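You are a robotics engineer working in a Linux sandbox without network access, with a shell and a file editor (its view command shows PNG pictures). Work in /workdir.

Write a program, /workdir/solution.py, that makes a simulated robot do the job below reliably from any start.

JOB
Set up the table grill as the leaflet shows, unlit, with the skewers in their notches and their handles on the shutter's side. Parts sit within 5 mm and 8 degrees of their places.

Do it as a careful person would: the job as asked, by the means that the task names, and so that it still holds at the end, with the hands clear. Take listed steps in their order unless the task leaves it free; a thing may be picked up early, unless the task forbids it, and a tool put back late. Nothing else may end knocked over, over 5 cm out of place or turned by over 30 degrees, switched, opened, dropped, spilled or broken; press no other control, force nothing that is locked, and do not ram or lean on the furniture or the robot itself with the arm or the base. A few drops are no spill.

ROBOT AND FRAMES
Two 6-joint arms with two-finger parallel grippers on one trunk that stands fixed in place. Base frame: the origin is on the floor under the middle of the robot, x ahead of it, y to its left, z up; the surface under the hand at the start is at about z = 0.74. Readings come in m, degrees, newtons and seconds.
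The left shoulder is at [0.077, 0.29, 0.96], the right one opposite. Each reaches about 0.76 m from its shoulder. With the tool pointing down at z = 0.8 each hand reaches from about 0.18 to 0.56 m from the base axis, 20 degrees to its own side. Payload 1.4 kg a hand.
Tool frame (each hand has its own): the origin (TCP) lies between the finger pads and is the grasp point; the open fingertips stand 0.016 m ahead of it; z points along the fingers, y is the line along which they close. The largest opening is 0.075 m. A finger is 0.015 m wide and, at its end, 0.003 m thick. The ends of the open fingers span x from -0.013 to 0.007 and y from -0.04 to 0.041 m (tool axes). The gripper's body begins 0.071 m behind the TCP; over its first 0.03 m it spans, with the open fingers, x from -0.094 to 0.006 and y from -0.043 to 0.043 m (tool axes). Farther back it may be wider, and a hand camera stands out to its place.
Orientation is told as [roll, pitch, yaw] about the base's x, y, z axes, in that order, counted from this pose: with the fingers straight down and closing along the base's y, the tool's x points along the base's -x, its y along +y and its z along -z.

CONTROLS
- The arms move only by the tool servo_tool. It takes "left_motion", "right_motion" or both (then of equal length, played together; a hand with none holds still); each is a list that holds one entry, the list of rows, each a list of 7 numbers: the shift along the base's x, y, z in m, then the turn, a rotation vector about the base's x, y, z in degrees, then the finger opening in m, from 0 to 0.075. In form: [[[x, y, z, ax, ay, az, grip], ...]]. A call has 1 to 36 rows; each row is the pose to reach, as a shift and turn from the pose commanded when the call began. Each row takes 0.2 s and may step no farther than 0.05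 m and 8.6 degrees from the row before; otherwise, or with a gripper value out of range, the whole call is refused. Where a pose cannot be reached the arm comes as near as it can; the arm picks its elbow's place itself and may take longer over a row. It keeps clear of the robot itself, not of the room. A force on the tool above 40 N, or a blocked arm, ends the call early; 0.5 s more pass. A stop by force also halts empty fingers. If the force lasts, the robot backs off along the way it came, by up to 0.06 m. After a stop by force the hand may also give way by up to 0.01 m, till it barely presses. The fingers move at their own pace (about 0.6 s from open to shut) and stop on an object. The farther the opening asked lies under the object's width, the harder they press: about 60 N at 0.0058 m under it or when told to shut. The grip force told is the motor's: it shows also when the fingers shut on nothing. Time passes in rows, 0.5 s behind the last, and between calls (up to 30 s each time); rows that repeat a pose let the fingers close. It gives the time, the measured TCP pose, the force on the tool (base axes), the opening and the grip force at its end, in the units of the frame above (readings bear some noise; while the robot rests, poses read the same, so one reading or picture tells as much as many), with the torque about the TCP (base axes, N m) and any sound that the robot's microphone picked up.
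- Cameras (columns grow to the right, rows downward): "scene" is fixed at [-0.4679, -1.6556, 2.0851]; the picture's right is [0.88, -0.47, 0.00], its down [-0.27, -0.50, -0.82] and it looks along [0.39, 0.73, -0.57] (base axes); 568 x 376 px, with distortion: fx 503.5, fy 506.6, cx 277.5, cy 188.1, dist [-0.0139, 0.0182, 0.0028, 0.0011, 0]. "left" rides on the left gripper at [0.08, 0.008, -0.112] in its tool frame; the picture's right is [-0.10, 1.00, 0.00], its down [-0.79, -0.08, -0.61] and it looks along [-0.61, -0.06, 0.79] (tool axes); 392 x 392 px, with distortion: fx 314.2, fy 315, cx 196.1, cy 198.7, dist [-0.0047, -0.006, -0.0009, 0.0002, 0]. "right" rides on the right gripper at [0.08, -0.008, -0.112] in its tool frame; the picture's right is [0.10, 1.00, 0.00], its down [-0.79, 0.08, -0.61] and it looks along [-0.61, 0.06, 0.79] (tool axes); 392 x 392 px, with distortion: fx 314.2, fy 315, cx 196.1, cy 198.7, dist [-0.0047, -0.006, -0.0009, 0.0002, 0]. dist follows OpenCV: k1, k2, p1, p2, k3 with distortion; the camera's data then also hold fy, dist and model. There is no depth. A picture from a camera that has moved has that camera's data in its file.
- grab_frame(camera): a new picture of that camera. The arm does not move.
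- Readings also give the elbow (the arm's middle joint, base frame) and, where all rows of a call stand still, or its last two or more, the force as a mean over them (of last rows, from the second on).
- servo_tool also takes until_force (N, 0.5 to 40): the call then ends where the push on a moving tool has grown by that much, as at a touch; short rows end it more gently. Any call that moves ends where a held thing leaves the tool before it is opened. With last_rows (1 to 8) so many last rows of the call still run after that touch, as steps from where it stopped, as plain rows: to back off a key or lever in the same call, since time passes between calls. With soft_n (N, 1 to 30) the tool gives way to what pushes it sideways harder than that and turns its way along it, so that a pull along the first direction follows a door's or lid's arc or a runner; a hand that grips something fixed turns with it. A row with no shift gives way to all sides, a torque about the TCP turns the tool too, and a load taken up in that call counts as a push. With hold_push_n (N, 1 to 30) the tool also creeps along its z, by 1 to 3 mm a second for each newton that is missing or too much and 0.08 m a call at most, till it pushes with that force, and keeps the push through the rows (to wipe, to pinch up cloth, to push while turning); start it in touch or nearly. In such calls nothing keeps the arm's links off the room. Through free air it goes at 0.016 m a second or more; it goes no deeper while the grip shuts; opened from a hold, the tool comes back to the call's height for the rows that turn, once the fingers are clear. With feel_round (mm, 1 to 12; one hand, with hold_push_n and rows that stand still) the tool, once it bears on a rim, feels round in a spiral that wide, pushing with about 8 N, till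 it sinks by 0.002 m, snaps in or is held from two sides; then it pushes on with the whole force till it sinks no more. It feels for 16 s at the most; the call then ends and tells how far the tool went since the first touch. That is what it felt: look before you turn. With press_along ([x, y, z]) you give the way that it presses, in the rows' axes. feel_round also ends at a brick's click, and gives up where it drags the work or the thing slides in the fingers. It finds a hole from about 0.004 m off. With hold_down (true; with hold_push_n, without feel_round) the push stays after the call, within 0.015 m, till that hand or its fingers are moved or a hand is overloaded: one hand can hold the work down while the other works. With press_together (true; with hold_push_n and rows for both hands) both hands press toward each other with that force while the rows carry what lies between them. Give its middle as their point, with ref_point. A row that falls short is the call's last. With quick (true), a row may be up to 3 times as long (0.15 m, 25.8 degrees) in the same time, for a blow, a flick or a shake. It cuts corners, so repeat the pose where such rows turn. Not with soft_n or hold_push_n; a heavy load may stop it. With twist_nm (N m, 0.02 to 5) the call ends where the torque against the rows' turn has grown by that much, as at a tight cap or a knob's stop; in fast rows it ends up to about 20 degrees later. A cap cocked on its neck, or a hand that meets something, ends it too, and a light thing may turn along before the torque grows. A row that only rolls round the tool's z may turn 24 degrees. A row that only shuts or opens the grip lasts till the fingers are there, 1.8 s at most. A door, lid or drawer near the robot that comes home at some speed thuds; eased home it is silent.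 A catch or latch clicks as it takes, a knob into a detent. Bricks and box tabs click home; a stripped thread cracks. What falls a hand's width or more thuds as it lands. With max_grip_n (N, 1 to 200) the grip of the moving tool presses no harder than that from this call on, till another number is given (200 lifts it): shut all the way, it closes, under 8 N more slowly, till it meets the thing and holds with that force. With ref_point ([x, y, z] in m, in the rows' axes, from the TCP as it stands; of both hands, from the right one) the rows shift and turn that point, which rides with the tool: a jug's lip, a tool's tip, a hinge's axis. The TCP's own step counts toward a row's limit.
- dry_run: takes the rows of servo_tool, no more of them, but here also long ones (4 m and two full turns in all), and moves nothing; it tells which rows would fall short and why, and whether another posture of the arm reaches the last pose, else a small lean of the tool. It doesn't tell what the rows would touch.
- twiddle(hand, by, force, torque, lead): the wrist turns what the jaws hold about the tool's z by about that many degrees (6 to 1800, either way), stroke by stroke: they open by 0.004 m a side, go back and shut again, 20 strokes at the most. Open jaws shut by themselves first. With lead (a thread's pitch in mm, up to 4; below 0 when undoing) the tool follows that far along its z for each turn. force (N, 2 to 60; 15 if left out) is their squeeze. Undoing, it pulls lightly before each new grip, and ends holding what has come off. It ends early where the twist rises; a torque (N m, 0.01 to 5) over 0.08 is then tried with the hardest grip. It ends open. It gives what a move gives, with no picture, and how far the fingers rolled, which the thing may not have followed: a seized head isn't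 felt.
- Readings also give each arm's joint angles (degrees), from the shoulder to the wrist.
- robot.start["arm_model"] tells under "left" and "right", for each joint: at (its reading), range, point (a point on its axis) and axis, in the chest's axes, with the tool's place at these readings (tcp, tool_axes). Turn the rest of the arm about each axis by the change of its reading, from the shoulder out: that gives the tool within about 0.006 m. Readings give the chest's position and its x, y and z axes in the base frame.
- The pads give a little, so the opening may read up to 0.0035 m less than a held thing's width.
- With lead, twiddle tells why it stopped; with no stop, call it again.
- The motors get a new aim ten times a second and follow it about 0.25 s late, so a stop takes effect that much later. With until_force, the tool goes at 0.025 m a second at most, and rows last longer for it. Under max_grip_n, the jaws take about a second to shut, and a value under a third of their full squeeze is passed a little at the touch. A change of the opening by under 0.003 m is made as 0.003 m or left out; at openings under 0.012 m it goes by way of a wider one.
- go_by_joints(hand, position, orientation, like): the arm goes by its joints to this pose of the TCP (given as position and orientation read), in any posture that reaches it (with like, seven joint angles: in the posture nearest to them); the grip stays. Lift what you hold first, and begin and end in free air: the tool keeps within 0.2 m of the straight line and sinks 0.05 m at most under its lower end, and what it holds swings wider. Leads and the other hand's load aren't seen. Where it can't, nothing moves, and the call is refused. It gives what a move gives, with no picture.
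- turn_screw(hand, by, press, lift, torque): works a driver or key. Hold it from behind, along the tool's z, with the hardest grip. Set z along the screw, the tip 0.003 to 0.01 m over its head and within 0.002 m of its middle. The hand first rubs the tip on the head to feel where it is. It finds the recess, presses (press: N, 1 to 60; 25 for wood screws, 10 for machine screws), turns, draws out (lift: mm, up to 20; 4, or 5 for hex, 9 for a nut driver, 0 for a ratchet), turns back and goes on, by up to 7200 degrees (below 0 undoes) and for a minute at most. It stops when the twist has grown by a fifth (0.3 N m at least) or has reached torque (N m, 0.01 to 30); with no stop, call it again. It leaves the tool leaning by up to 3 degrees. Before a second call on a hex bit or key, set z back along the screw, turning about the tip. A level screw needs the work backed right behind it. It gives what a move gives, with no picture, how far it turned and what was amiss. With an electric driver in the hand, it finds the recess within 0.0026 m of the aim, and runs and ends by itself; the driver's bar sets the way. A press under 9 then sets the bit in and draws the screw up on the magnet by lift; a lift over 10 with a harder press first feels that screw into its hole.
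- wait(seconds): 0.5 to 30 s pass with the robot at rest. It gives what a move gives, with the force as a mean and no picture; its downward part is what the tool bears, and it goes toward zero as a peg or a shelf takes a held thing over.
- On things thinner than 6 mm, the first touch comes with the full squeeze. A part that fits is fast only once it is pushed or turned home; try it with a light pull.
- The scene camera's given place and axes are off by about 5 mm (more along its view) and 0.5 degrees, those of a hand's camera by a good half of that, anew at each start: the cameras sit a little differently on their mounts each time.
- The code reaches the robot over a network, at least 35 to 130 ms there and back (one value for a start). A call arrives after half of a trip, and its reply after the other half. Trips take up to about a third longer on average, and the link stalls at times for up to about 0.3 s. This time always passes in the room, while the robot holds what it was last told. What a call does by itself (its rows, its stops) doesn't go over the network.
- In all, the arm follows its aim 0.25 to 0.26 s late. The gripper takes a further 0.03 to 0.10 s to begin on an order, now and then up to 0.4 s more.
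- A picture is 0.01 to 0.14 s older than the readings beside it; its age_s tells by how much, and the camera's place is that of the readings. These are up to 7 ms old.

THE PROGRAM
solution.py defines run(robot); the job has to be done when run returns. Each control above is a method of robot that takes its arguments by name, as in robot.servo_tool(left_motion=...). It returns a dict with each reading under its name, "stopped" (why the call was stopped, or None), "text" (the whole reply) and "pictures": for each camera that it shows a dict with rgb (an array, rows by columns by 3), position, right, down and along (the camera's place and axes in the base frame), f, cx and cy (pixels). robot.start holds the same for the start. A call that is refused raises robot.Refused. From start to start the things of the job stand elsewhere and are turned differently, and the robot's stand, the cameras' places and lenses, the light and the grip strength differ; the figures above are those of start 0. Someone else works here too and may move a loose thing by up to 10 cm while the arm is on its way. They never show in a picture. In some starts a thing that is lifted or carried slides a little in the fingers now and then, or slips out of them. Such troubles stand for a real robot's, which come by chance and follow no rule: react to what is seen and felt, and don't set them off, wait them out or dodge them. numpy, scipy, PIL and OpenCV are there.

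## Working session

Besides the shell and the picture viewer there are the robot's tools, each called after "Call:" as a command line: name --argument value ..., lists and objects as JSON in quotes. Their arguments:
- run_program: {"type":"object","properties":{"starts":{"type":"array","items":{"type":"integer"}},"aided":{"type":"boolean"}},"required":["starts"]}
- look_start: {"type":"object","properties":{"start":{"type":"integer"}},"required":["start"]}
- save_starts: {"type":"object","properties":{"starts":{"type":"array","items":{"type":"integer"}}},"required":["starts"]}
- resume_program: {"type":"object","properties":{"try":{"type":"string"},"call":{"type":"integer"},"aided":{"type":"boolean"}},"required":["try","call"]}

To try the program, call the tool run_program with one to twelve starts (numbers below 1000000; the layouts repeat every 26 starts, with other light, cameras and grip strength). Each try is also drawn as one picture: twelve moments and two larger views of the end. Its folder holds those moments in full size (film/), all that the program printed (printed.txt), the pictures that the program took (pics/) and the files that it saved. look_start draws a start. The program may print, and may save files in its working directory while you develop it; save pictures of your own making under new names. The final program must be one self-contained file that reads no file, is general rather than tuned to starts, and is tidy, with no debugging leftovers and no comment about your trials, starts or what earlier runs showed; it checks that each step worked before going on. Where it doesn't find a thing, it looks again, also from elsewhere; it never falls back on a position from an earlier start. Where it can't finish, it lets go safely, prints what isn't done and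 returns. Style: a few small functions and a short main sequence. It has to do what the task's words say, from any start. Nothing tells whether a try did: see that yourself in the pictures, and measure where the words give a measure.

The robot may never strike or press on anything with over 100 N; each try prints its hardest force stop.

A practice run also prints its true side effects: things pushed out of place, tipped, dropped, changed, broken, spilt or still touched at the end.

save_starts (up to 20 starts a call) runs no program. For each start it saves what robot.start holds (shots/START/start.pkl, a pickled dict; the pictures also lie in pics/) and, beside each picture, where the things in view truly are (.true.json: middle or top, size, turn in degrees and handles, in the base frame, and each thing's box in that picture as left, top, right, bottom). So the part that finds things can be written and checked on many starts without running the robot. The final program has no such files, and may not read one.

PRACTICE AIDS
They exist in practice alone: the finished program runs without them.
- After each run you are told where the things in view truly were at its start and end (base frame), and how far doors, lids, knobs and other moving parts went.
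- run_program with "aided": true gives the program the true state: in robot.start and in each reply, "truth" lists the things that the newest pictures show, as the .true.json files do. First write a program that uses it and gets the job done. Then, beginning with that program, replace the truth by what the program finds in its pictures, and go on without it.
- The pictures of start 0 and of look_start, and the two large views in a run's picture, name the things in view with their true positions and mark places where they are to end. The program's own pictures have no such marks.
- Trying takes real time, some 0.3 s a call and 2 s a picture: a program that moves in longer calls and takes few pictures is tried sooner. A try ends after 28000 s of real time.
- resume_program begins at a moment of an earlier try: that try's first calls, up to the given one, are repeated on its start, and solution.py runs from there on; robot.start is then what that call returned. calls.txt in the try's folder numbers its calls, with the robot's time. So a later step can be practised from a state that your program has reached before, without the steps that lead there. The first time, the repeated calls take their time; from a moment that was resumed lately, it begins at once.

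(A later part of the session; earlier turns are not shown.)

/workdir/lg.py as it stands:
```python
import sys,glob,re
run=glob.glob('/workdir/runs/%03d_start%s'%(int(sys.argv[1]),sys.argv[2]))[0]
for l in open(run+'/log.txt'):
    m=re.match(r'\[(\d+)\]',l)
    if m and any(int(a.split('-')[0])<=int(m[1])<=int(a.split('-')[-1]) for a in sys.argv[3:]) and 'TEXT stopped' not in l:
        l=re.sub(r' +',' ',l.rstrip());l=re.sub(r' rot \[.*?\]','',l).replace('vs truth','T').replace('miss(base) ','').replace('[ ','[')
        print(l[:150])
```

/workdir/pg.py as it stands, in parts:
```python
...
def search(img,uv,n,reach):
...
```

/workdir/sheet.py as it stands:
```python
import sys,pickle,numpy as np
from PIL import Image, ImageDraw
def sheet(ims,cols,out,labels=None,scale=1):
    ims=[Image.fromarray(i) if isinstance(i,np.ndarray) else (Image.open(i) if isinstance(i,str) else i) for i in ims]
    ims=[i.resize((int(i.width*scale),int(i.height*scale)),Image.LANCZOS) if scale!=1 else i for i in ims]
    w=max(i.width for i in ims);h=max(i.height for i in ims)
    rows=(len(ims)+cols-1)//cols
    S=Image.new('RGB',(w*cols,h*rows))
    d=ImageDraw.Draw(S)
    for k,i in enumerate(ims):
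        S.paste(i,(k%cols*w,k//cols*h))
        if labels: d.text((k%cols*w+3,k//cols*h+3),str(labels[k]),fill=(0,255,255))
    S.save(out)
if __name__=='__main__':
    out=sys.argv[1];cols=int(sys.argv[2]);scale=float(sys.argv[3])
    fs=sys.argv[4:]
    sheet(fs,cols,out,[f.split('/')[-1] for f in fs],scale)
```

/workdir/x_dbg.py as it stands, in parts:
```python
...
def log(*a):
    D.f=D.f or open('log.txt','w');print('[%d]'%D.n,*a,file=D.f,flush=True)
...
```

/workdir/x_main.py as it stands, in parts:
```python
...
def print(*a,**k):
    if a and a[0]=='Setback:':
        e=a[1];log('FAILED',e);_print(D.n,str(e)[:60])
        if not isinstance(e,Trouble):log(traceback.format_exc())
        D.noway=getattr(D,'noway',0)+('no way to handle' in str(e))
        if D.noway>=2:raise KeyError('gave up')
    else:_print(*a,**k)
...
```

```bash
cd /workdir; python lg.py 022 60 284-312 | grep -v -E "cheapest|loc . (rail|grill|chicken|leek)" | cut -c1-140; cat ov.py
```

```text
[285] go l [-47.9 53.9 73.2 15.9 6.9 8.5] miss [0.1 -0.1 -0.5 1.1 -0. -0.3] 0.1s
[286] loc l charcoal 0.87*/0.90 41 moved (4.3 1.1 0.4|0.0 0.3 -1.5) T [-5.7 -3. 0.7] tilt 0
[287] grip 41.0 -> 40.0
[288] go l [-48.1 57.8 65.4 19.4 7.7 9.5] miss [-0.1 -0.2 0.6 -1.2 -0.2 0.1] 0.1s
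[289] loc l charcoal 0.93 44 moved (1.2 2.8 0.4|-0.0 0.3 -0.1) T [-9.6 -5.5 0.8] tilt 0
[290] move [0.1 0.9 -0.8] F [-2.8 3.8 0.7]
[291] loc l charcoal 0.90*/0.97 41 moved (0.8 -0.0 0.2|-0.0 0.3 -0.3) T [-10.7 -5.6 0.8] tilt 0
[292] move [-0.5 -0.5 1.4] F [-3. 4.1 0.4]
[293] move [-0.8 1.2 -0.4] F [-2.3 3.5 2.2]
[294] grip 0.0 -> 23.8
[295] move [-1.2 1. -5.2] F [0.3 -0.6 -1.8]
[296] go l [-22.5 58.9 43.3 51.8 33.6 40.5] miss [-0.3 -0.3 0.2 -0.2 -1. -1.2] 0.1s
[297] loc l charcoal 1.00 23 moved (-0.3 0.2 0.9|-0.6 -0.2 0.2) T [-7.5 -1.1 2. ] tilt 4
[297] release (0.0 0.0 18.0|0.0 6.3 179.9) opening 29
[298] go l [-24. 63.4 37.2 55.7 31.8 40. ] miss [0. -0.3 -0. 0.4 0.7 0.3] 0.1s
[299] move [0.4 -0.1 -0.4] F [1.9 -0.2 0.1]
[300] loc l charcoal 1.00 21 moved (-0.3 -0.1 0.3|0.0 -0.4 0.4) T [-7.2 0.3 1.3] tilt 4
[301] move [0.7 0.3 2.9] F [-1. -0.4 0.4]
[302] move [-0.4 1. 0.4] F [-0.3 0.8 0. ]
[303] move [0.9 0.1 -0.9] F [-0.5 0. 1.2]
[304] loc l charcoal 0.00*/0.00*/0.00* 8 moved (0.0 0.0 -0.0|0.0 0.0 -0.0) T [-9.3 0.4 1.4] tilt 5
[304] bottom charcoal [0.6 1.6 -1. ] top -0.7
[305] move [-0.4 0. -2.1] F [-2.2 0.9 -1.1]
[305] nudged [-0.2 -0.4 -3.1]
[305] before release TRUE [9.3 2. 15.2] yaw 1 tilt 5
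[306] grip 29.3 -> 29.8
[307] opened TRUE [8.1 -1.8 0.2] yaw 1 tilt 0
[308] grip 29.3 -> 29.8
[309] move [0.4 -0.8 -2.9] F [1.7 -0.4 -0.7]
[310] grip 75.0 -> 75.0
[311] go l [-38.8 48.5 53.9 57.1 -10.2 57.2] miss [0.1 0.4 -0.8 0.4 0.5 -0.8] 0.1s
[312] inspect charcoal 0.90 (-3.4 0.4 0.0|1.5 -0.0 1.1)
[312] inspected charcoal 0.90/0.97 err [-4.8 1.8 -0.2] tilt 0 TRUE [8.1 -1.8 0.2] yaw 1 tilt 0
[312] PLACED charcoal (3.0 -0.5 0.1|-0.0 -2.4 -179.1) True
[312] CHECKPOINT 8 cpu 671 wall 3164
[312] hardship [0. 0. 7.1]
[312] after (-41.0 0.0 -0.0|0.0 -0.0 -16.8) [0. 0. 0.]
import sys,glob,os
from sheet import sheet
run=glob.glob('/workdir/runs/%03d_start%s'%(int(sys.argv[1]),sys.argv[2]))[0]
scale=float(os.environ.get('S',0.55));fs=[];lb=[]
for a in sys.argv[3:]:
    raw=a.endswith('r');a=a.rstrip('r');lo,hi=(a.split('-')*2)[:2]
    for n in range(int(lo),int(hi)+1):
        f=glob.glob('%s/ov/%03d.jpg'%(run,n)) if not raw else []
        f=f if not raw else glob.glob('%s/pics/%03d_[lr]*.png'%(run,n))
        if f:fs.append(f[0]);lb.append(n)
from PIL import Image
s=int(784*scale)
sheet([Image.open(f).resize((s,s),Image.LANCZOS) for f in fs],min(len(fs),max(1,1600//s)),'/workdir/view/a.png',lb)
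```

```bash
cd /workdir; S=0.5 python ov.py 022 60 286 289 291 297 300 312
```

```text
(no output)
```

View /workdir/view/a.png

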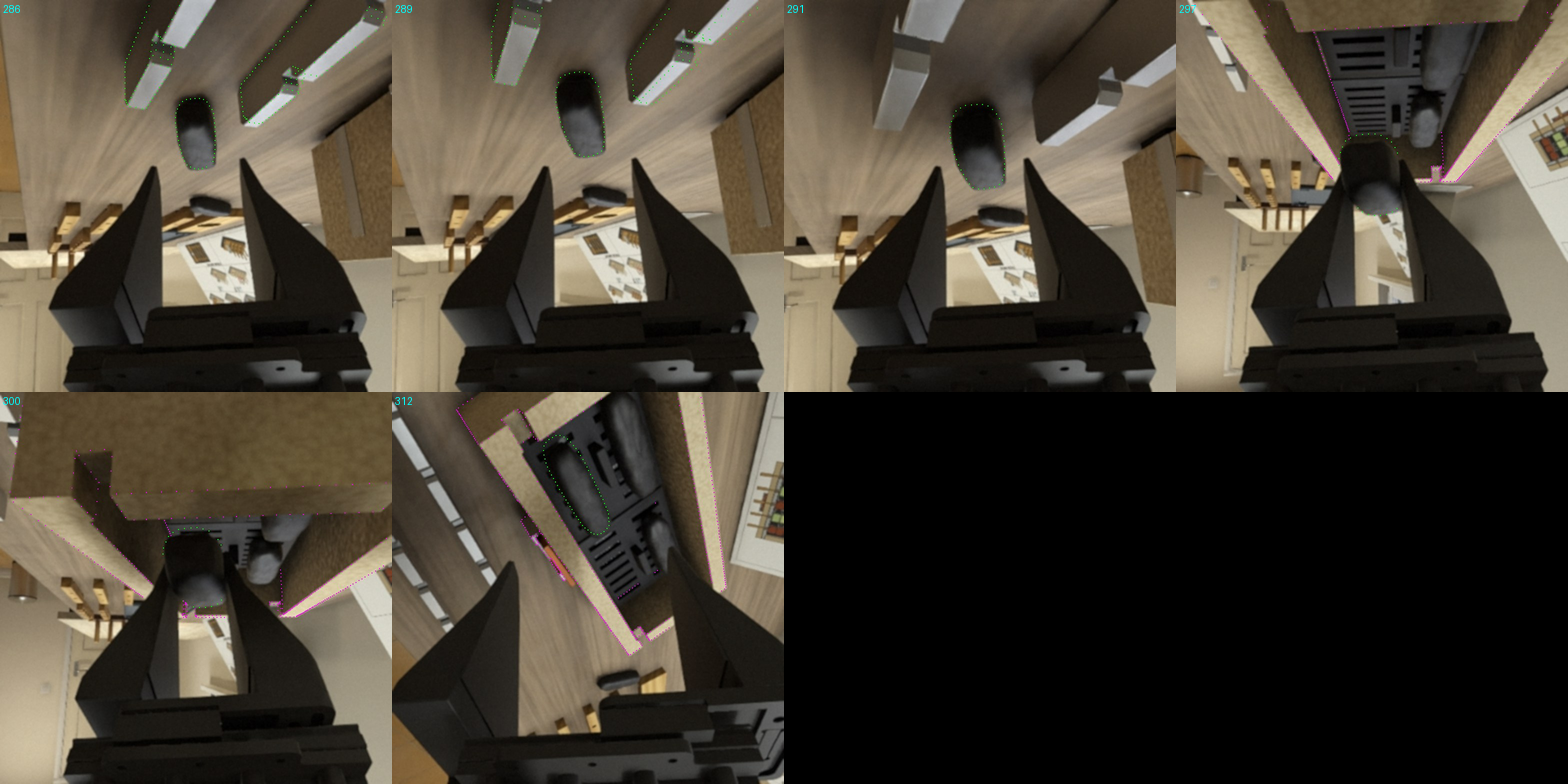

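```bash
cd /workdir; python lg.py 022 60 470-527 | grep -v -E "loc . (rail|grill|chicken|platter)|  go|\] go" | cut -c1-130 | head -48; python lg.py 022 60 697-698 | tail -5
```

```text
[471] inspect chicken 0.84 (-1.9 -0.8 0.3|0.1 -0.4 0.1)
[471] inspected chicken 0.84/0.85 err [-0.5 0.1 0.1] tilt 0 TRUE [1.5 -2.1 0.1] yaw 0 tilt 0
[471] PLACED chicken (-1.8 -0.9 0.3|0.1 -0.4 0.0) True
[471] CHECKPOINT 4 cpu 958 wall 3836
[471] cheapest 4.5 0.3s
[471] cheapest 4.5 0.0s
[472] grip 40.0 -> 40.6
[474] loc l leek 0.87*/0.88 217 moved (2.4 1.1 0.5|-0.1 -0.2 0.3) T [-1.8 1. 0.2] tilt 0
[474] loc l leek 0.90*/0.92 209 moved (-3.0 3.2 -0.0|-0.1 -0.4 1.3) T [-0.2 0.6 0.2] tilt 0
[474] cheapest 5.1 0.5s
[474] cheapest 5.1 0.0s
[475] grip 40.0 -> 40.6
[477] loc l leek 0.88*/0.87 189 moved (-0.3 0.7 0.2|0.0 -0.2 0.2) T [-2.6 0.8 0.3] tilt 0
[477] loc l leek 0.90*/0.91 171 moved (0.5 0.0 0.2|-0.1 -0.1 0.1) T [-0.8 0.6 0.2] tilt 0
[478] move [-0. -1.5 3.6] F [-3.1 0.9 1.3]
[479] loc l leek 0.93 181 moved (1.1 -0.2 -0.5|-0.0 0.1 -0.1) T [-1.4 -0.1 0.1] tilt 0
[480] move [-0.1 0.3 1.6] F [-3.5 -0.2 -0.1]
[481] move [0.4 -0. 0.6] F [-2.7 1.1 1.2]
[482] grip 0.0 -> 27.8
[483] move [-0.5 0.1 -4.8] F [1.1 -0.5 -2.2]
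[483] cheapest 1.1 0.1s
[485] loc l leek 0.85/0.93* 141 moved (7.0 0.6 -2.9|4.1 -1.7 -4.1) T [-0.5 6.6 -3.8] tilt 9
[485] cheapest 0.8 0.0s
[485] release (0.0 -2.3 1.3|-12.8 0.0 -0.0) opening 38
[487] move [-0.4 0.5 1.8] F [2.6 -1.7 0.2]
[488] loc l leek 0.95 143 moved (0.7 0.2 -0.3|0.6 -0.2 0.0) T [-0.2 7. -4.9] tilt 12
[489] move [-1.2 -0.7 -0.7] F [3.9 -1.6 -0.3]
[490] move [1. -0.5 3. ] F [1.6 -1. 1.4]
[491] move [2.8 -1.1 3.4] F [0.4 0.6 2.9]
[492] loc l leek 0.55*/0.48/0.52 147 moved (0.1 0.1 0.6|-0.4 5.8 -0.3) T [-2.8 7.9 -6.1] tilt 15
[492] bottom leek [1.5 3.6 5.3] top 12.9
[493] move [2.8 -1. -1.9] F [5.6 -3.6 0.2]
[493] nudged [1.2 3. 3.4]
[494] move [2. -1.2 0.8] F [6.8 -2.7 -1.1]
[494] nudged [1.4 2.2 4.1]
[495] move [1.9 -0.8 0.5] F [6.6 -3.5 -0.6]
[495] nudged [1. 2.1 4.6]
[496] move [-8.5 6.1 -5.2] F [-0.2 0.2 -1.4]
[496] cheapest 0.0 0.1s
[498] loc l leek 0.52*/0.52/0.52 149 moved (-0.0 -0.0 -0.0|0.2 -0.2 0.0) T [0. 6.5 -4. ] tilt 16
[498] cheapest 0.2 0.1s
[498] release (0.0 -1.2 1.1|-6.4 0.0 0.0) opening 38
[500] move [-0.3 0.9 -3.1] F [4.1 -2.6 0.5]
[501] loc l leek 0.44*/0.47/0.57 149 moved (-0.0 0.0 -0.0|-0.0 0.0 0.0) T [-0.1 7.2 -2.1] tilt 2
[502] move [0.6 0. 3.5] F [-0.6 -0.3 0.7]
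[503] move [1.6 -0.1 2.8] F [0. 0.2 4.6]
[504] move [3.4 -1.7 0.1] F [-3.3 3.2 -0.4]
[505] loc l leek 0.50*/0.49/0.50 136 moved (0.0 -0.0 0.0|0.0 -0.0 -0.0) T [-2.5 7.4 -5.5] tilt 5
[697] CHECKPOINT 1 cpu 1027 wall 4401
[697] cheapest inf 0.0s
[697] TROUBLE in cheapest : no way to handle the chicken
[697] FAILED no way to handle the chicken
[698] go r [22.1 50.6 51.1 57.9 -16.7 21.4] miss [-0. -1. 1.2 -1.2 -0.1 -0.5] 0.1s
```

```bash
cd /workdir; S=0.5 python ov.py 022 60 479 485 488 492 498 501
```

```text
(no output)
```

View /workdir/view/a.png

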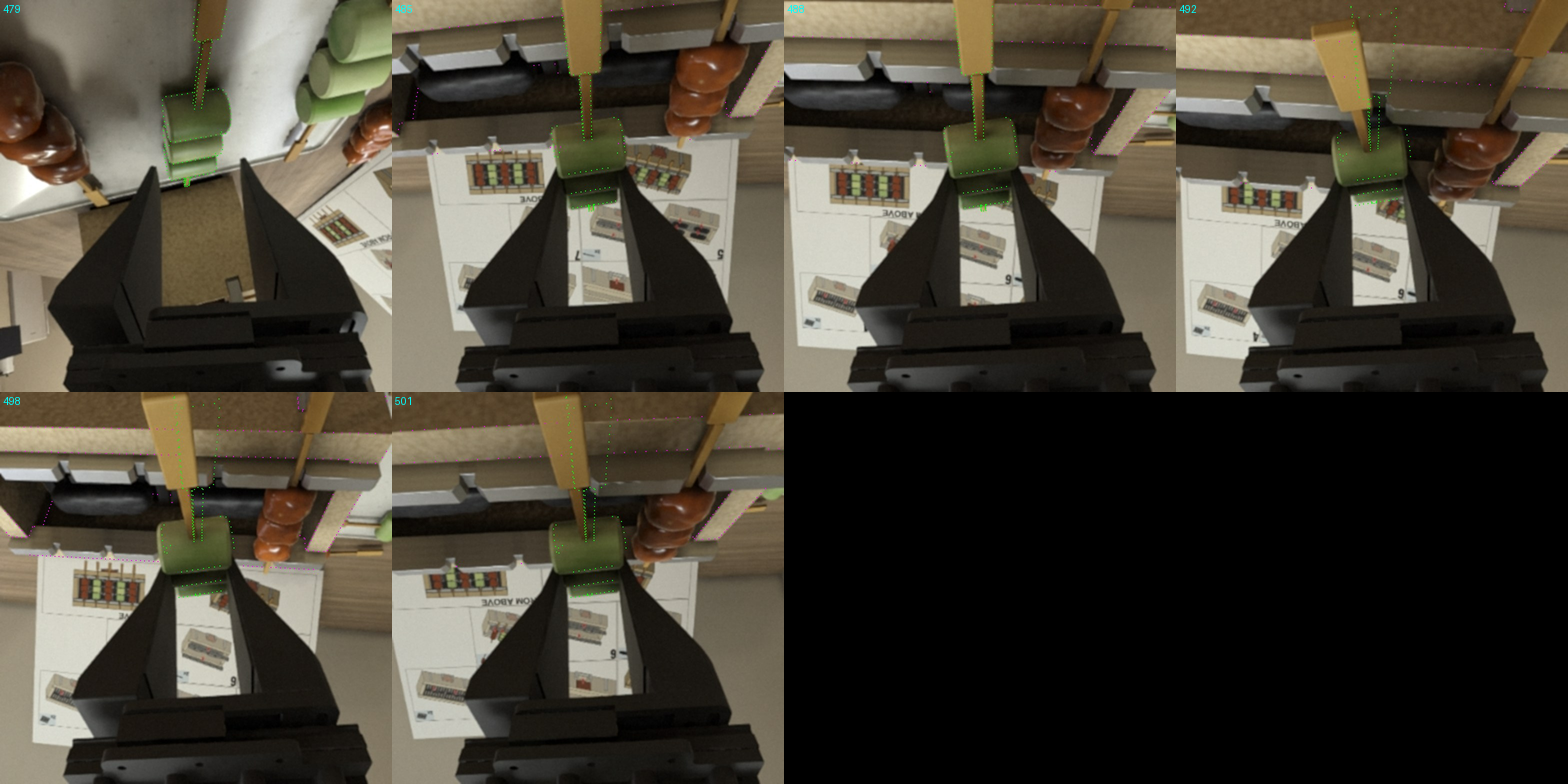

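```bash
cd /workdir; cat > hl.py <<'EOF'
# looks at held parts: where the error against the truth is large, or leeway was used
import sys,glob,re,numpy as np
for run in sys.argv[1:]:
  for f in sorted(glob.glob('/workdir/runs/%s_*/log.txt'%run)):
    held=False;last=None;out=[];prev=None
    for l in open(f):
        if re.search(r'grip 0.0 ->',l):held=True;kind=None;n=0
        elif re.search(r'grip \d|FAILED',l):held=False
        m=re.match(r'\[(\d+)\]\s+loc . (\w+) (\S+)?\s*(\d+) moved \((.*?)\) vs truth \[(.*?)\]',l)
        if m and m[2]!='grill':
            T=np.array(m[6].split(),float)
            if held:
                lee='*' in (m[3] or '').partition('/')[2]
                if lee or (prev is not None and np.abs(T-prev).max()>3):out.append('  %s %s %s mv(%s) T%s was %s'%(m[1],m[2],m[3],m[5],T,prev))
            prev=T
    print(f.split('/')[3]);print('\n'.join(out[:5]))
EOF
python hl.py 019 022 | grep -v '^$' | cut -c1-125 | head -90
```

```text
019_start33
  46 shutter 0.98 mv(-0.3 0.3 0.0|0.9 1.2 0.3) T[ 3.4 -0.1 -2.9] was [ 0.2  0.4 -0.2]
  71 pan 0.78*/0.78/0.78 mv(0.2 1.1 -0.9|0.1 -0.4 -0.6) T[-0.8  3.8  0.7] was [-1.   0.7 -0.1]
  79 pan 0.00*/0.00*/0.00* mv(0.0 0.0 0.0|0.0 0.0 -0.0) T[-3.4  2.   1. ] was [-0.5  3.3 -0.9]
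  133 grate 0.00*/0.00*/0.00* mv(0.0 -0.0 0.0|0.0 0.0 -0.0) T[-1.9  0.8  0.3] was [-3.9 -0.3  0.1]
  151 charcoal 0.97 mv(1.2 0.1 0.3|-0.2 1.0 -1.6) T[-2.1  0.4 -1.1] was [-1.  -2.8  0.6]
019_start35
  51 shutter 0.84*/0.90 mv(1.2 -0.0 -0.2|-0.1 0.5 -0.2) T[0.9 1.4 4. ] was [-0.7 -0.9  0.6]
  59 shutter 0.66/0.86*/0.86 mv(5.5 0.1 0.3|-0.0 -9.0 -0.0) T[1.8 0.7 3.1] was [-1.3  2.5  3.4]
  62 shutter 0.88/1.00* mv(-4.4 0.0 0.3|0.0 4.6 0.1) T[-0.2  0.3  3.2] was [1.8 0.7 3.1]
  70 shutter 0.80/0.92* mv(1.8 0.0 -0.1|0.0 -2.0 -0.1) T[ 1.1 -0.8  3.5] was [-2.2  1.   2.8]
  87 pan 0.79*/0.80/0.79 mv(-0.2 -0.4 -2.5|2.0 0.3 0.5) T[-0.2  0.1  3.7] was [ 2.2  2.6 -0.1]
019_start36
  72 pan 0.65/0.86*/0.84 mv(0.0 -2.9 -0.8|-0.1 0.1 0.1) T[-1.7 -3.2  3.3] was [-0.3  3.3  0.5]
  87 pan 0.00*/0.00*/0.00* mv(0.0 0.0 0.0|-0.0 -0.0 -0.0) T[-1.6 -0.4  1.4] was [-0.3 -0.5  1.5]
  192 charcoal 0.98 mv(-0.3 -0.2 0.1|0.7 -1.0 -0.4) T[-1.4  0.4 -1.8] was [ 2.   1.5 -1.3]
  214 charcoal 1.00 mv(0.2 -0.1 1.1|0.1 0.8 -1.2) T[ 3.6 -1.4  1.2] was [ 4.5 -6.4  1.6]
  217 charcoal 0.00*/0.00*/0.00* mv(0.0 0.0 -0.0|-0.0 0.0 -0.0) T[ 2.  -1.6 -0.4] was [ 3.6 -1.4  1.2]
019_start41
  54 shutter 0.88/0.99* mv(2.4 0.0 0.1|-0.1 -2.5 0.1) T[2.2 0.1 1.6] was [0.2 2.4 0.5]
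  75 pan 0.67*/0.70/0.70 mv(0.0 -0.1 0.2|-0.1 0.0 -0.0) T[ 1.6  1.5 -0.9] was [-1.5  1.6 -0.7]
  150 charcoal 0.98 mv(3.3 -0.2 0.2|0.4 1.4 0.6) T[ 0.2  1.1 -5. ] was [ 1.1 -2.3  0.6]
019_start42
  52 shutter 0.85/0.95* mv(2.5 0.8 -0.1|0.6 1.6 -0.2) T[ 6.1  0.7 -3.3] was [-4.3  0.6  0.8]
  85 pan 0.00*/0.00*/0.00* mv(-0.0 0.0 0.0|-0.0 0.0 -0.0) T[-0.9  2.6  1.5] was [ 0.1  4.  -0.4]
  104 grate 0.82*/0.82/0.82 mv(-0.1 0.0 -0.0|0.0 0.0 0.0) T[-1.1  1.9  3.1] was [2.1 4.3 2.2]
  111 grate 0.00*/0.00*/0.00* mv(0.0 0.0 0.0|-0.0 -0.0 0.0) T[-0.7  0.5 -0.2] was [-1.1  1.9  3.1]
  137 grate 0.00*/0.00*/0.00* mv(0.0 -0.0 0.0|0.0 0.0 -0.0) T[1.  0.6 1. ] was [-1.4  1.7  0. ]
019_start43
  43 shutter 0.82*/0.83/0.88 mv(-0.9 -0.5 0.0|-0.8 -1.1 -0.6) T[ 0.8  1.1 -1. ] was [-6.1 -1.5  0.4]
  71 pan 0.42/0.69/0.78* mv(0.2 -3.6 -1.0|-3.6 -0.2 -0.1) T[0.5 0.9 3.3] was [-0.3  2.5  0.3]
  76 pan 0.00*/0.00*/0.00* mv(0.0 0.0 0.0|0.0 0.0 0.0) T[0.2 0.4 3.2] was [0.5 0.9 3.3]
  257 charcoal 0.98 mv(-0.4 -0.3 -0.2|0.5 1.4 0.0) T[-0.3  0.9 -3.1] was [2.4 1.6 0.5]
  287 charcoal 1.00 mv(-0.0 -0.1 0.0|0.3 0.3 0.1) T[-1.1 -0.7  0. ] was [1.3 3.4 0.7]
019_start44
  56 shutter 0.73/0.87*/0.87 mv(1.1 0.0 0.4|0.0 -1.3 -0.0) T[ 2.6 -0.3 -1.7] was [ 1.   1.2 -2.2]
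  73 pan 0.73*/0.74/0.73 mv(-0.0 -0.5 0.9|-1.7 -0.3 0.3) T[-0.5  0.3  0.7] was [-0.7  3.7  0.1]
  81 pan 0.00*/0.00*/0.00* mv(0.0 0.0 0.0|-0.0 -0.0 -0.0) T[ 0.2 -0.7 -0.4] was [-1.9 -1.6 -1.7]
  108 grate 0.00*/0.00*/0.00* mv(0.0 0.0 0.0|0.0 0.0 0.0) T[ 0.8 -0.4 -0.8] was [ 3.6 -0.9 -0.5]
  135 grate 0.65/0.71/1.00* mv(-0.0 -0.8 -0.1|-28.4 0.0 -0.0) T[ 1.2  6.7 -0.8] was [-1.5  0.2  1. ]
019_start45
  46 shutter 0.95 mv(-0.2 0.6 -0.1|-0.3 1.0 0.0) T[ 0.6  3.  -3.2] was [-0.8 -0.7  0.6]
  74 pan 0.70/0.81*/0.82 mv(-0.0 -3.7 1.9|0.0 -0.0 -0.0) T[ 0.8 -0.7  2.2] was [1.1 4.7 0.4]
  89 pan 0.00*/0.00*/0.00* mv(0.0 -0.0 0.0|-0.0 -0.0 0.0) T[-0.5 -2.7  2.3] was [-2.3 -3.   1.9]
  107 grate 0.92 mv(-1.0 -0.1 0.5|-0.2 0.0 -0.2) T[-0.3  1.8  1.1] was [ 1.5 -1.7  0.2]
  168 charcoal 0.86/0.98* mv(1.5 -0.0 0.3|-0.2 -2.0 0.0) T[-0.1  0.6 -0.6] was [-1.4  0.8 -1.2]
019_start46
  76 pan 0.85*/0.75 mv(-2.2 -0.3 -0.8|1.4 -2.3 0.1) T[ 2.1 -1.2  4.2] was [5.7 0.5 0.4]
  79 pan 0.63/0.70/0.81* mv(-0.8 -0.1 -5.3|0.1 -0.1 -0.2) T[1.2 0.6 4.7] was [ 2.1 -1.2  4.2]
  135 grate 0.84*/0.85 mv(-0.2 0.1 0.1|-0.0 -0.5 -0.0) T[-3.1 -0.9  0.4] was [4.4 2.5 0.3]
  171 grate 0.84*/0.82 mv(0.0 -0.0 -0.2|-0.1 -0.1 -0.0) T[2.1 1.1 0.5] was [-1.7  0.7  1.1]
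  315 rail 0.66/0.79*/0.79 mv(1.7 0.0 -2.0|-0.0 -2.7 -0.0) T[1.8 0.8 2.7] was [ 1.  -0.5  0.9]
019_start47
  56 shutter 0.84/0.98* mv(-2.6 0.0 -0.1|-0.2 2.4 0.1) T[ 0.6 -0.2 -0.9] was [ 3.2  1.2 -0.8]
  81 pan 0.00*/0.00*/0.00* mv(0.0 -0.0 0.0|-0.0 -0.0 0.0) T[-0.1  3.5 -0.3] was [-1.3  2.7 -0.1]
  103 grate 0.84*/0.87/0.87 mv(0.2 0.0 -0.4|-0.0 -0.1 0.0) T[-0.3  0.8  1.6] was [ 0.7 -2.3  2.4]
  200 charcoal 0.90*/0.92 mv(-0.2 0.0 0.0|-0.5 0.3 0.2) T[-3.2 -0.8 -2.2] was [ 1.7 -0.4 -1.8]
  225 charcoal 0.97 mv(-1.1 0.4 -0.3|-1.0 0.3 -1.4) T[-2.  -0.8 -3. ] was [-0.3  1.4  0.6]
019_start50
  51 shutter 0.83/0.92*/0.92 mv(0.3 0.0 -0.0|-0.1 -1.4 -0.0) T[-0.2  3.3 -1.1] was [-0.2  1.3 -1. ]
  56 shutter 0.86*/0.90 mv(0.1 -0.1 0.1|-0.1 0.1 0.1) T[ 0.6 -0.3 -0.3] was [-0.2  3.3 -1.1]
  81 pan 0.00*/0.00*/0.00* mv(-0.0 0.0 0.0|0.0 -0.0 0.0) T[ 0.4  2.1 -0.9] was [-0.7  2.3 -0.9]
  149 charcoal 0.98 mv(-1.9 -0.1 -0.4|0.2 1.2 -0.7) T[-1.9 -0.5 -2.6] was [ 2.1 -2.2  0.8]
  152 charcoal 0.96 mv(0.2 -0.1 -0.0|0.1 0.2 0.4) T[ 2.2  1.8 -2.7] was [-1.9 -0.5 -2.6]
019_start51
  44 shutter 0.94 mv(-0.6 -0.9 -0.1|-1.2 0.5 -1.1) T[-0.5  3.3 -0.6] was [ 0.3 -0.5  0.8]
022_start52
  54 shutter 0.80/0.89*/0.87 mv(0.6 0.1 -0.0|0.1 -0.9 -0.0) T[ 1.8 -2.1 -0.7] was [ 1.6  1.  -0.6]
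  72 pan 0.69*/0.67/0.70 mv(-0.6 -0.0 1.0|-0.5 1.6 -0.1) T[-4.8 -2.6  1.4] was [ 4.1 -0.7 -0.6]
  80 pan 0.52/0.68*/0.68 mv(0.1 0.1 -0.3|0.1 -1.8 0.0) T[-2.  -1.  -0.9] was [-2.9  0.2 -1.2]
  153 charcoal 0.94 mv(-0.0 -0.4 0.0|0.7 -0.6 0.8) T[ 2.6 -2.  -0.9] was [-0.9  0.5  0.5]
  179 charcoal 0.97 mv(0.2 0.4 0.0|0.2 0.8 0.7) T[-1.2 -0.1 -3. ] was [3.3 0.2 0.1]
022_start53
  51 shutter 0.84*/0.83/0.82 mv(1.0 -0.3 -0.1|-0.0 -0.7 0.9) T[ 1.5 -0.6 -0.4] was [-1.8  0.6  0.6]
  76 pan 0.70*/0.70/0.69 mv(0.2 -1.0 -0.7|0.1 -0.2 -0.1) T[ 0.5  3.  -1.6] was [ 2.  -0.2  0. ]
  84 pan 0.00*/0.00*/0.00* mv(0.0 0.0 0.0|-0.0 0.0 0.0) T[-1.7 -0.5  0.6] was [ 0.1  1.6 -0.2]
  138 grate 0.00*/0.00*/0.00* mv(0.0 -0.0 0.0|-0.0 0.0 0.0) T[-2.4 -0.5 -0.4] was [-4.5 -1.8 -0.1]
  235 charcoal 0.94 mv(-0.7 0.2 -0.0|-0.1 0.9 1.4) T[-0.9  0.7 -3. ] was [1.5 3.7 0.7]
022_start55
  73 pan 0.82*/0.83/0.82 mv(0.3 0.2 -1.0|0.1 -1.2 0.6) T[1.2 0.9 1.3] was [-0.1  4.4 -0.1]
  81 pan 0.00*/0.00*/0.00* mv(-0.0 0.0 0.0|-0.0 -0.0 -0.0) T[-1.8  0.3  0.3] was [-1.1  1.4  1.2]
  158 charcoal 0.97 mv(2.5 -0.4 0.1|0.5 0.6 2.2) T[ 1.6  2.5 -3.3] was [ 0.8 -4.   1.1]
  249 charcoal 0.97 mv(-0.3 0.8 -0.1|-0.7 0.7 -1.0) T[-0.3  1.5 -1.8] was [4.6 0.2 0.4]
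  278 charcoal 0.86/1.00* mv(-2.5 0.0 0.4|0.2 0.9 0.2) T[ 4.7 -0.8  0.4] was [ 2.3 -1.  -0.3]
022_start57
  56 shutter 0.83/0.95* mv(-1.2 0.1 -0.3|-0.0 1.2 -0.0) T[ 1.1  0.2 -1. ] was [-0.5  1.6 -0.9]
  73 pan 0.79*/0.82/0.81 mv(1.4 0.1 1.2|0.3 -0.2 0.1) T[-1.5  4.5  2.2] was [-2.4  0.4 -0. ]
  76 pan 0.73*/0.72/0.72 mv(-0.1 0.0 -0.0|0.1 0.0 -0.0) T[-1.8  1.3  0.6] was [-1.5  4.5  2.2]
  81 pan 0.50/0.53/0.86* mv(3.3 0.1 16.1|0.0 9.3 0.0) T[-8.  -4.7 15.7] was [-1.8  1.3  0.6]
022_start60
```

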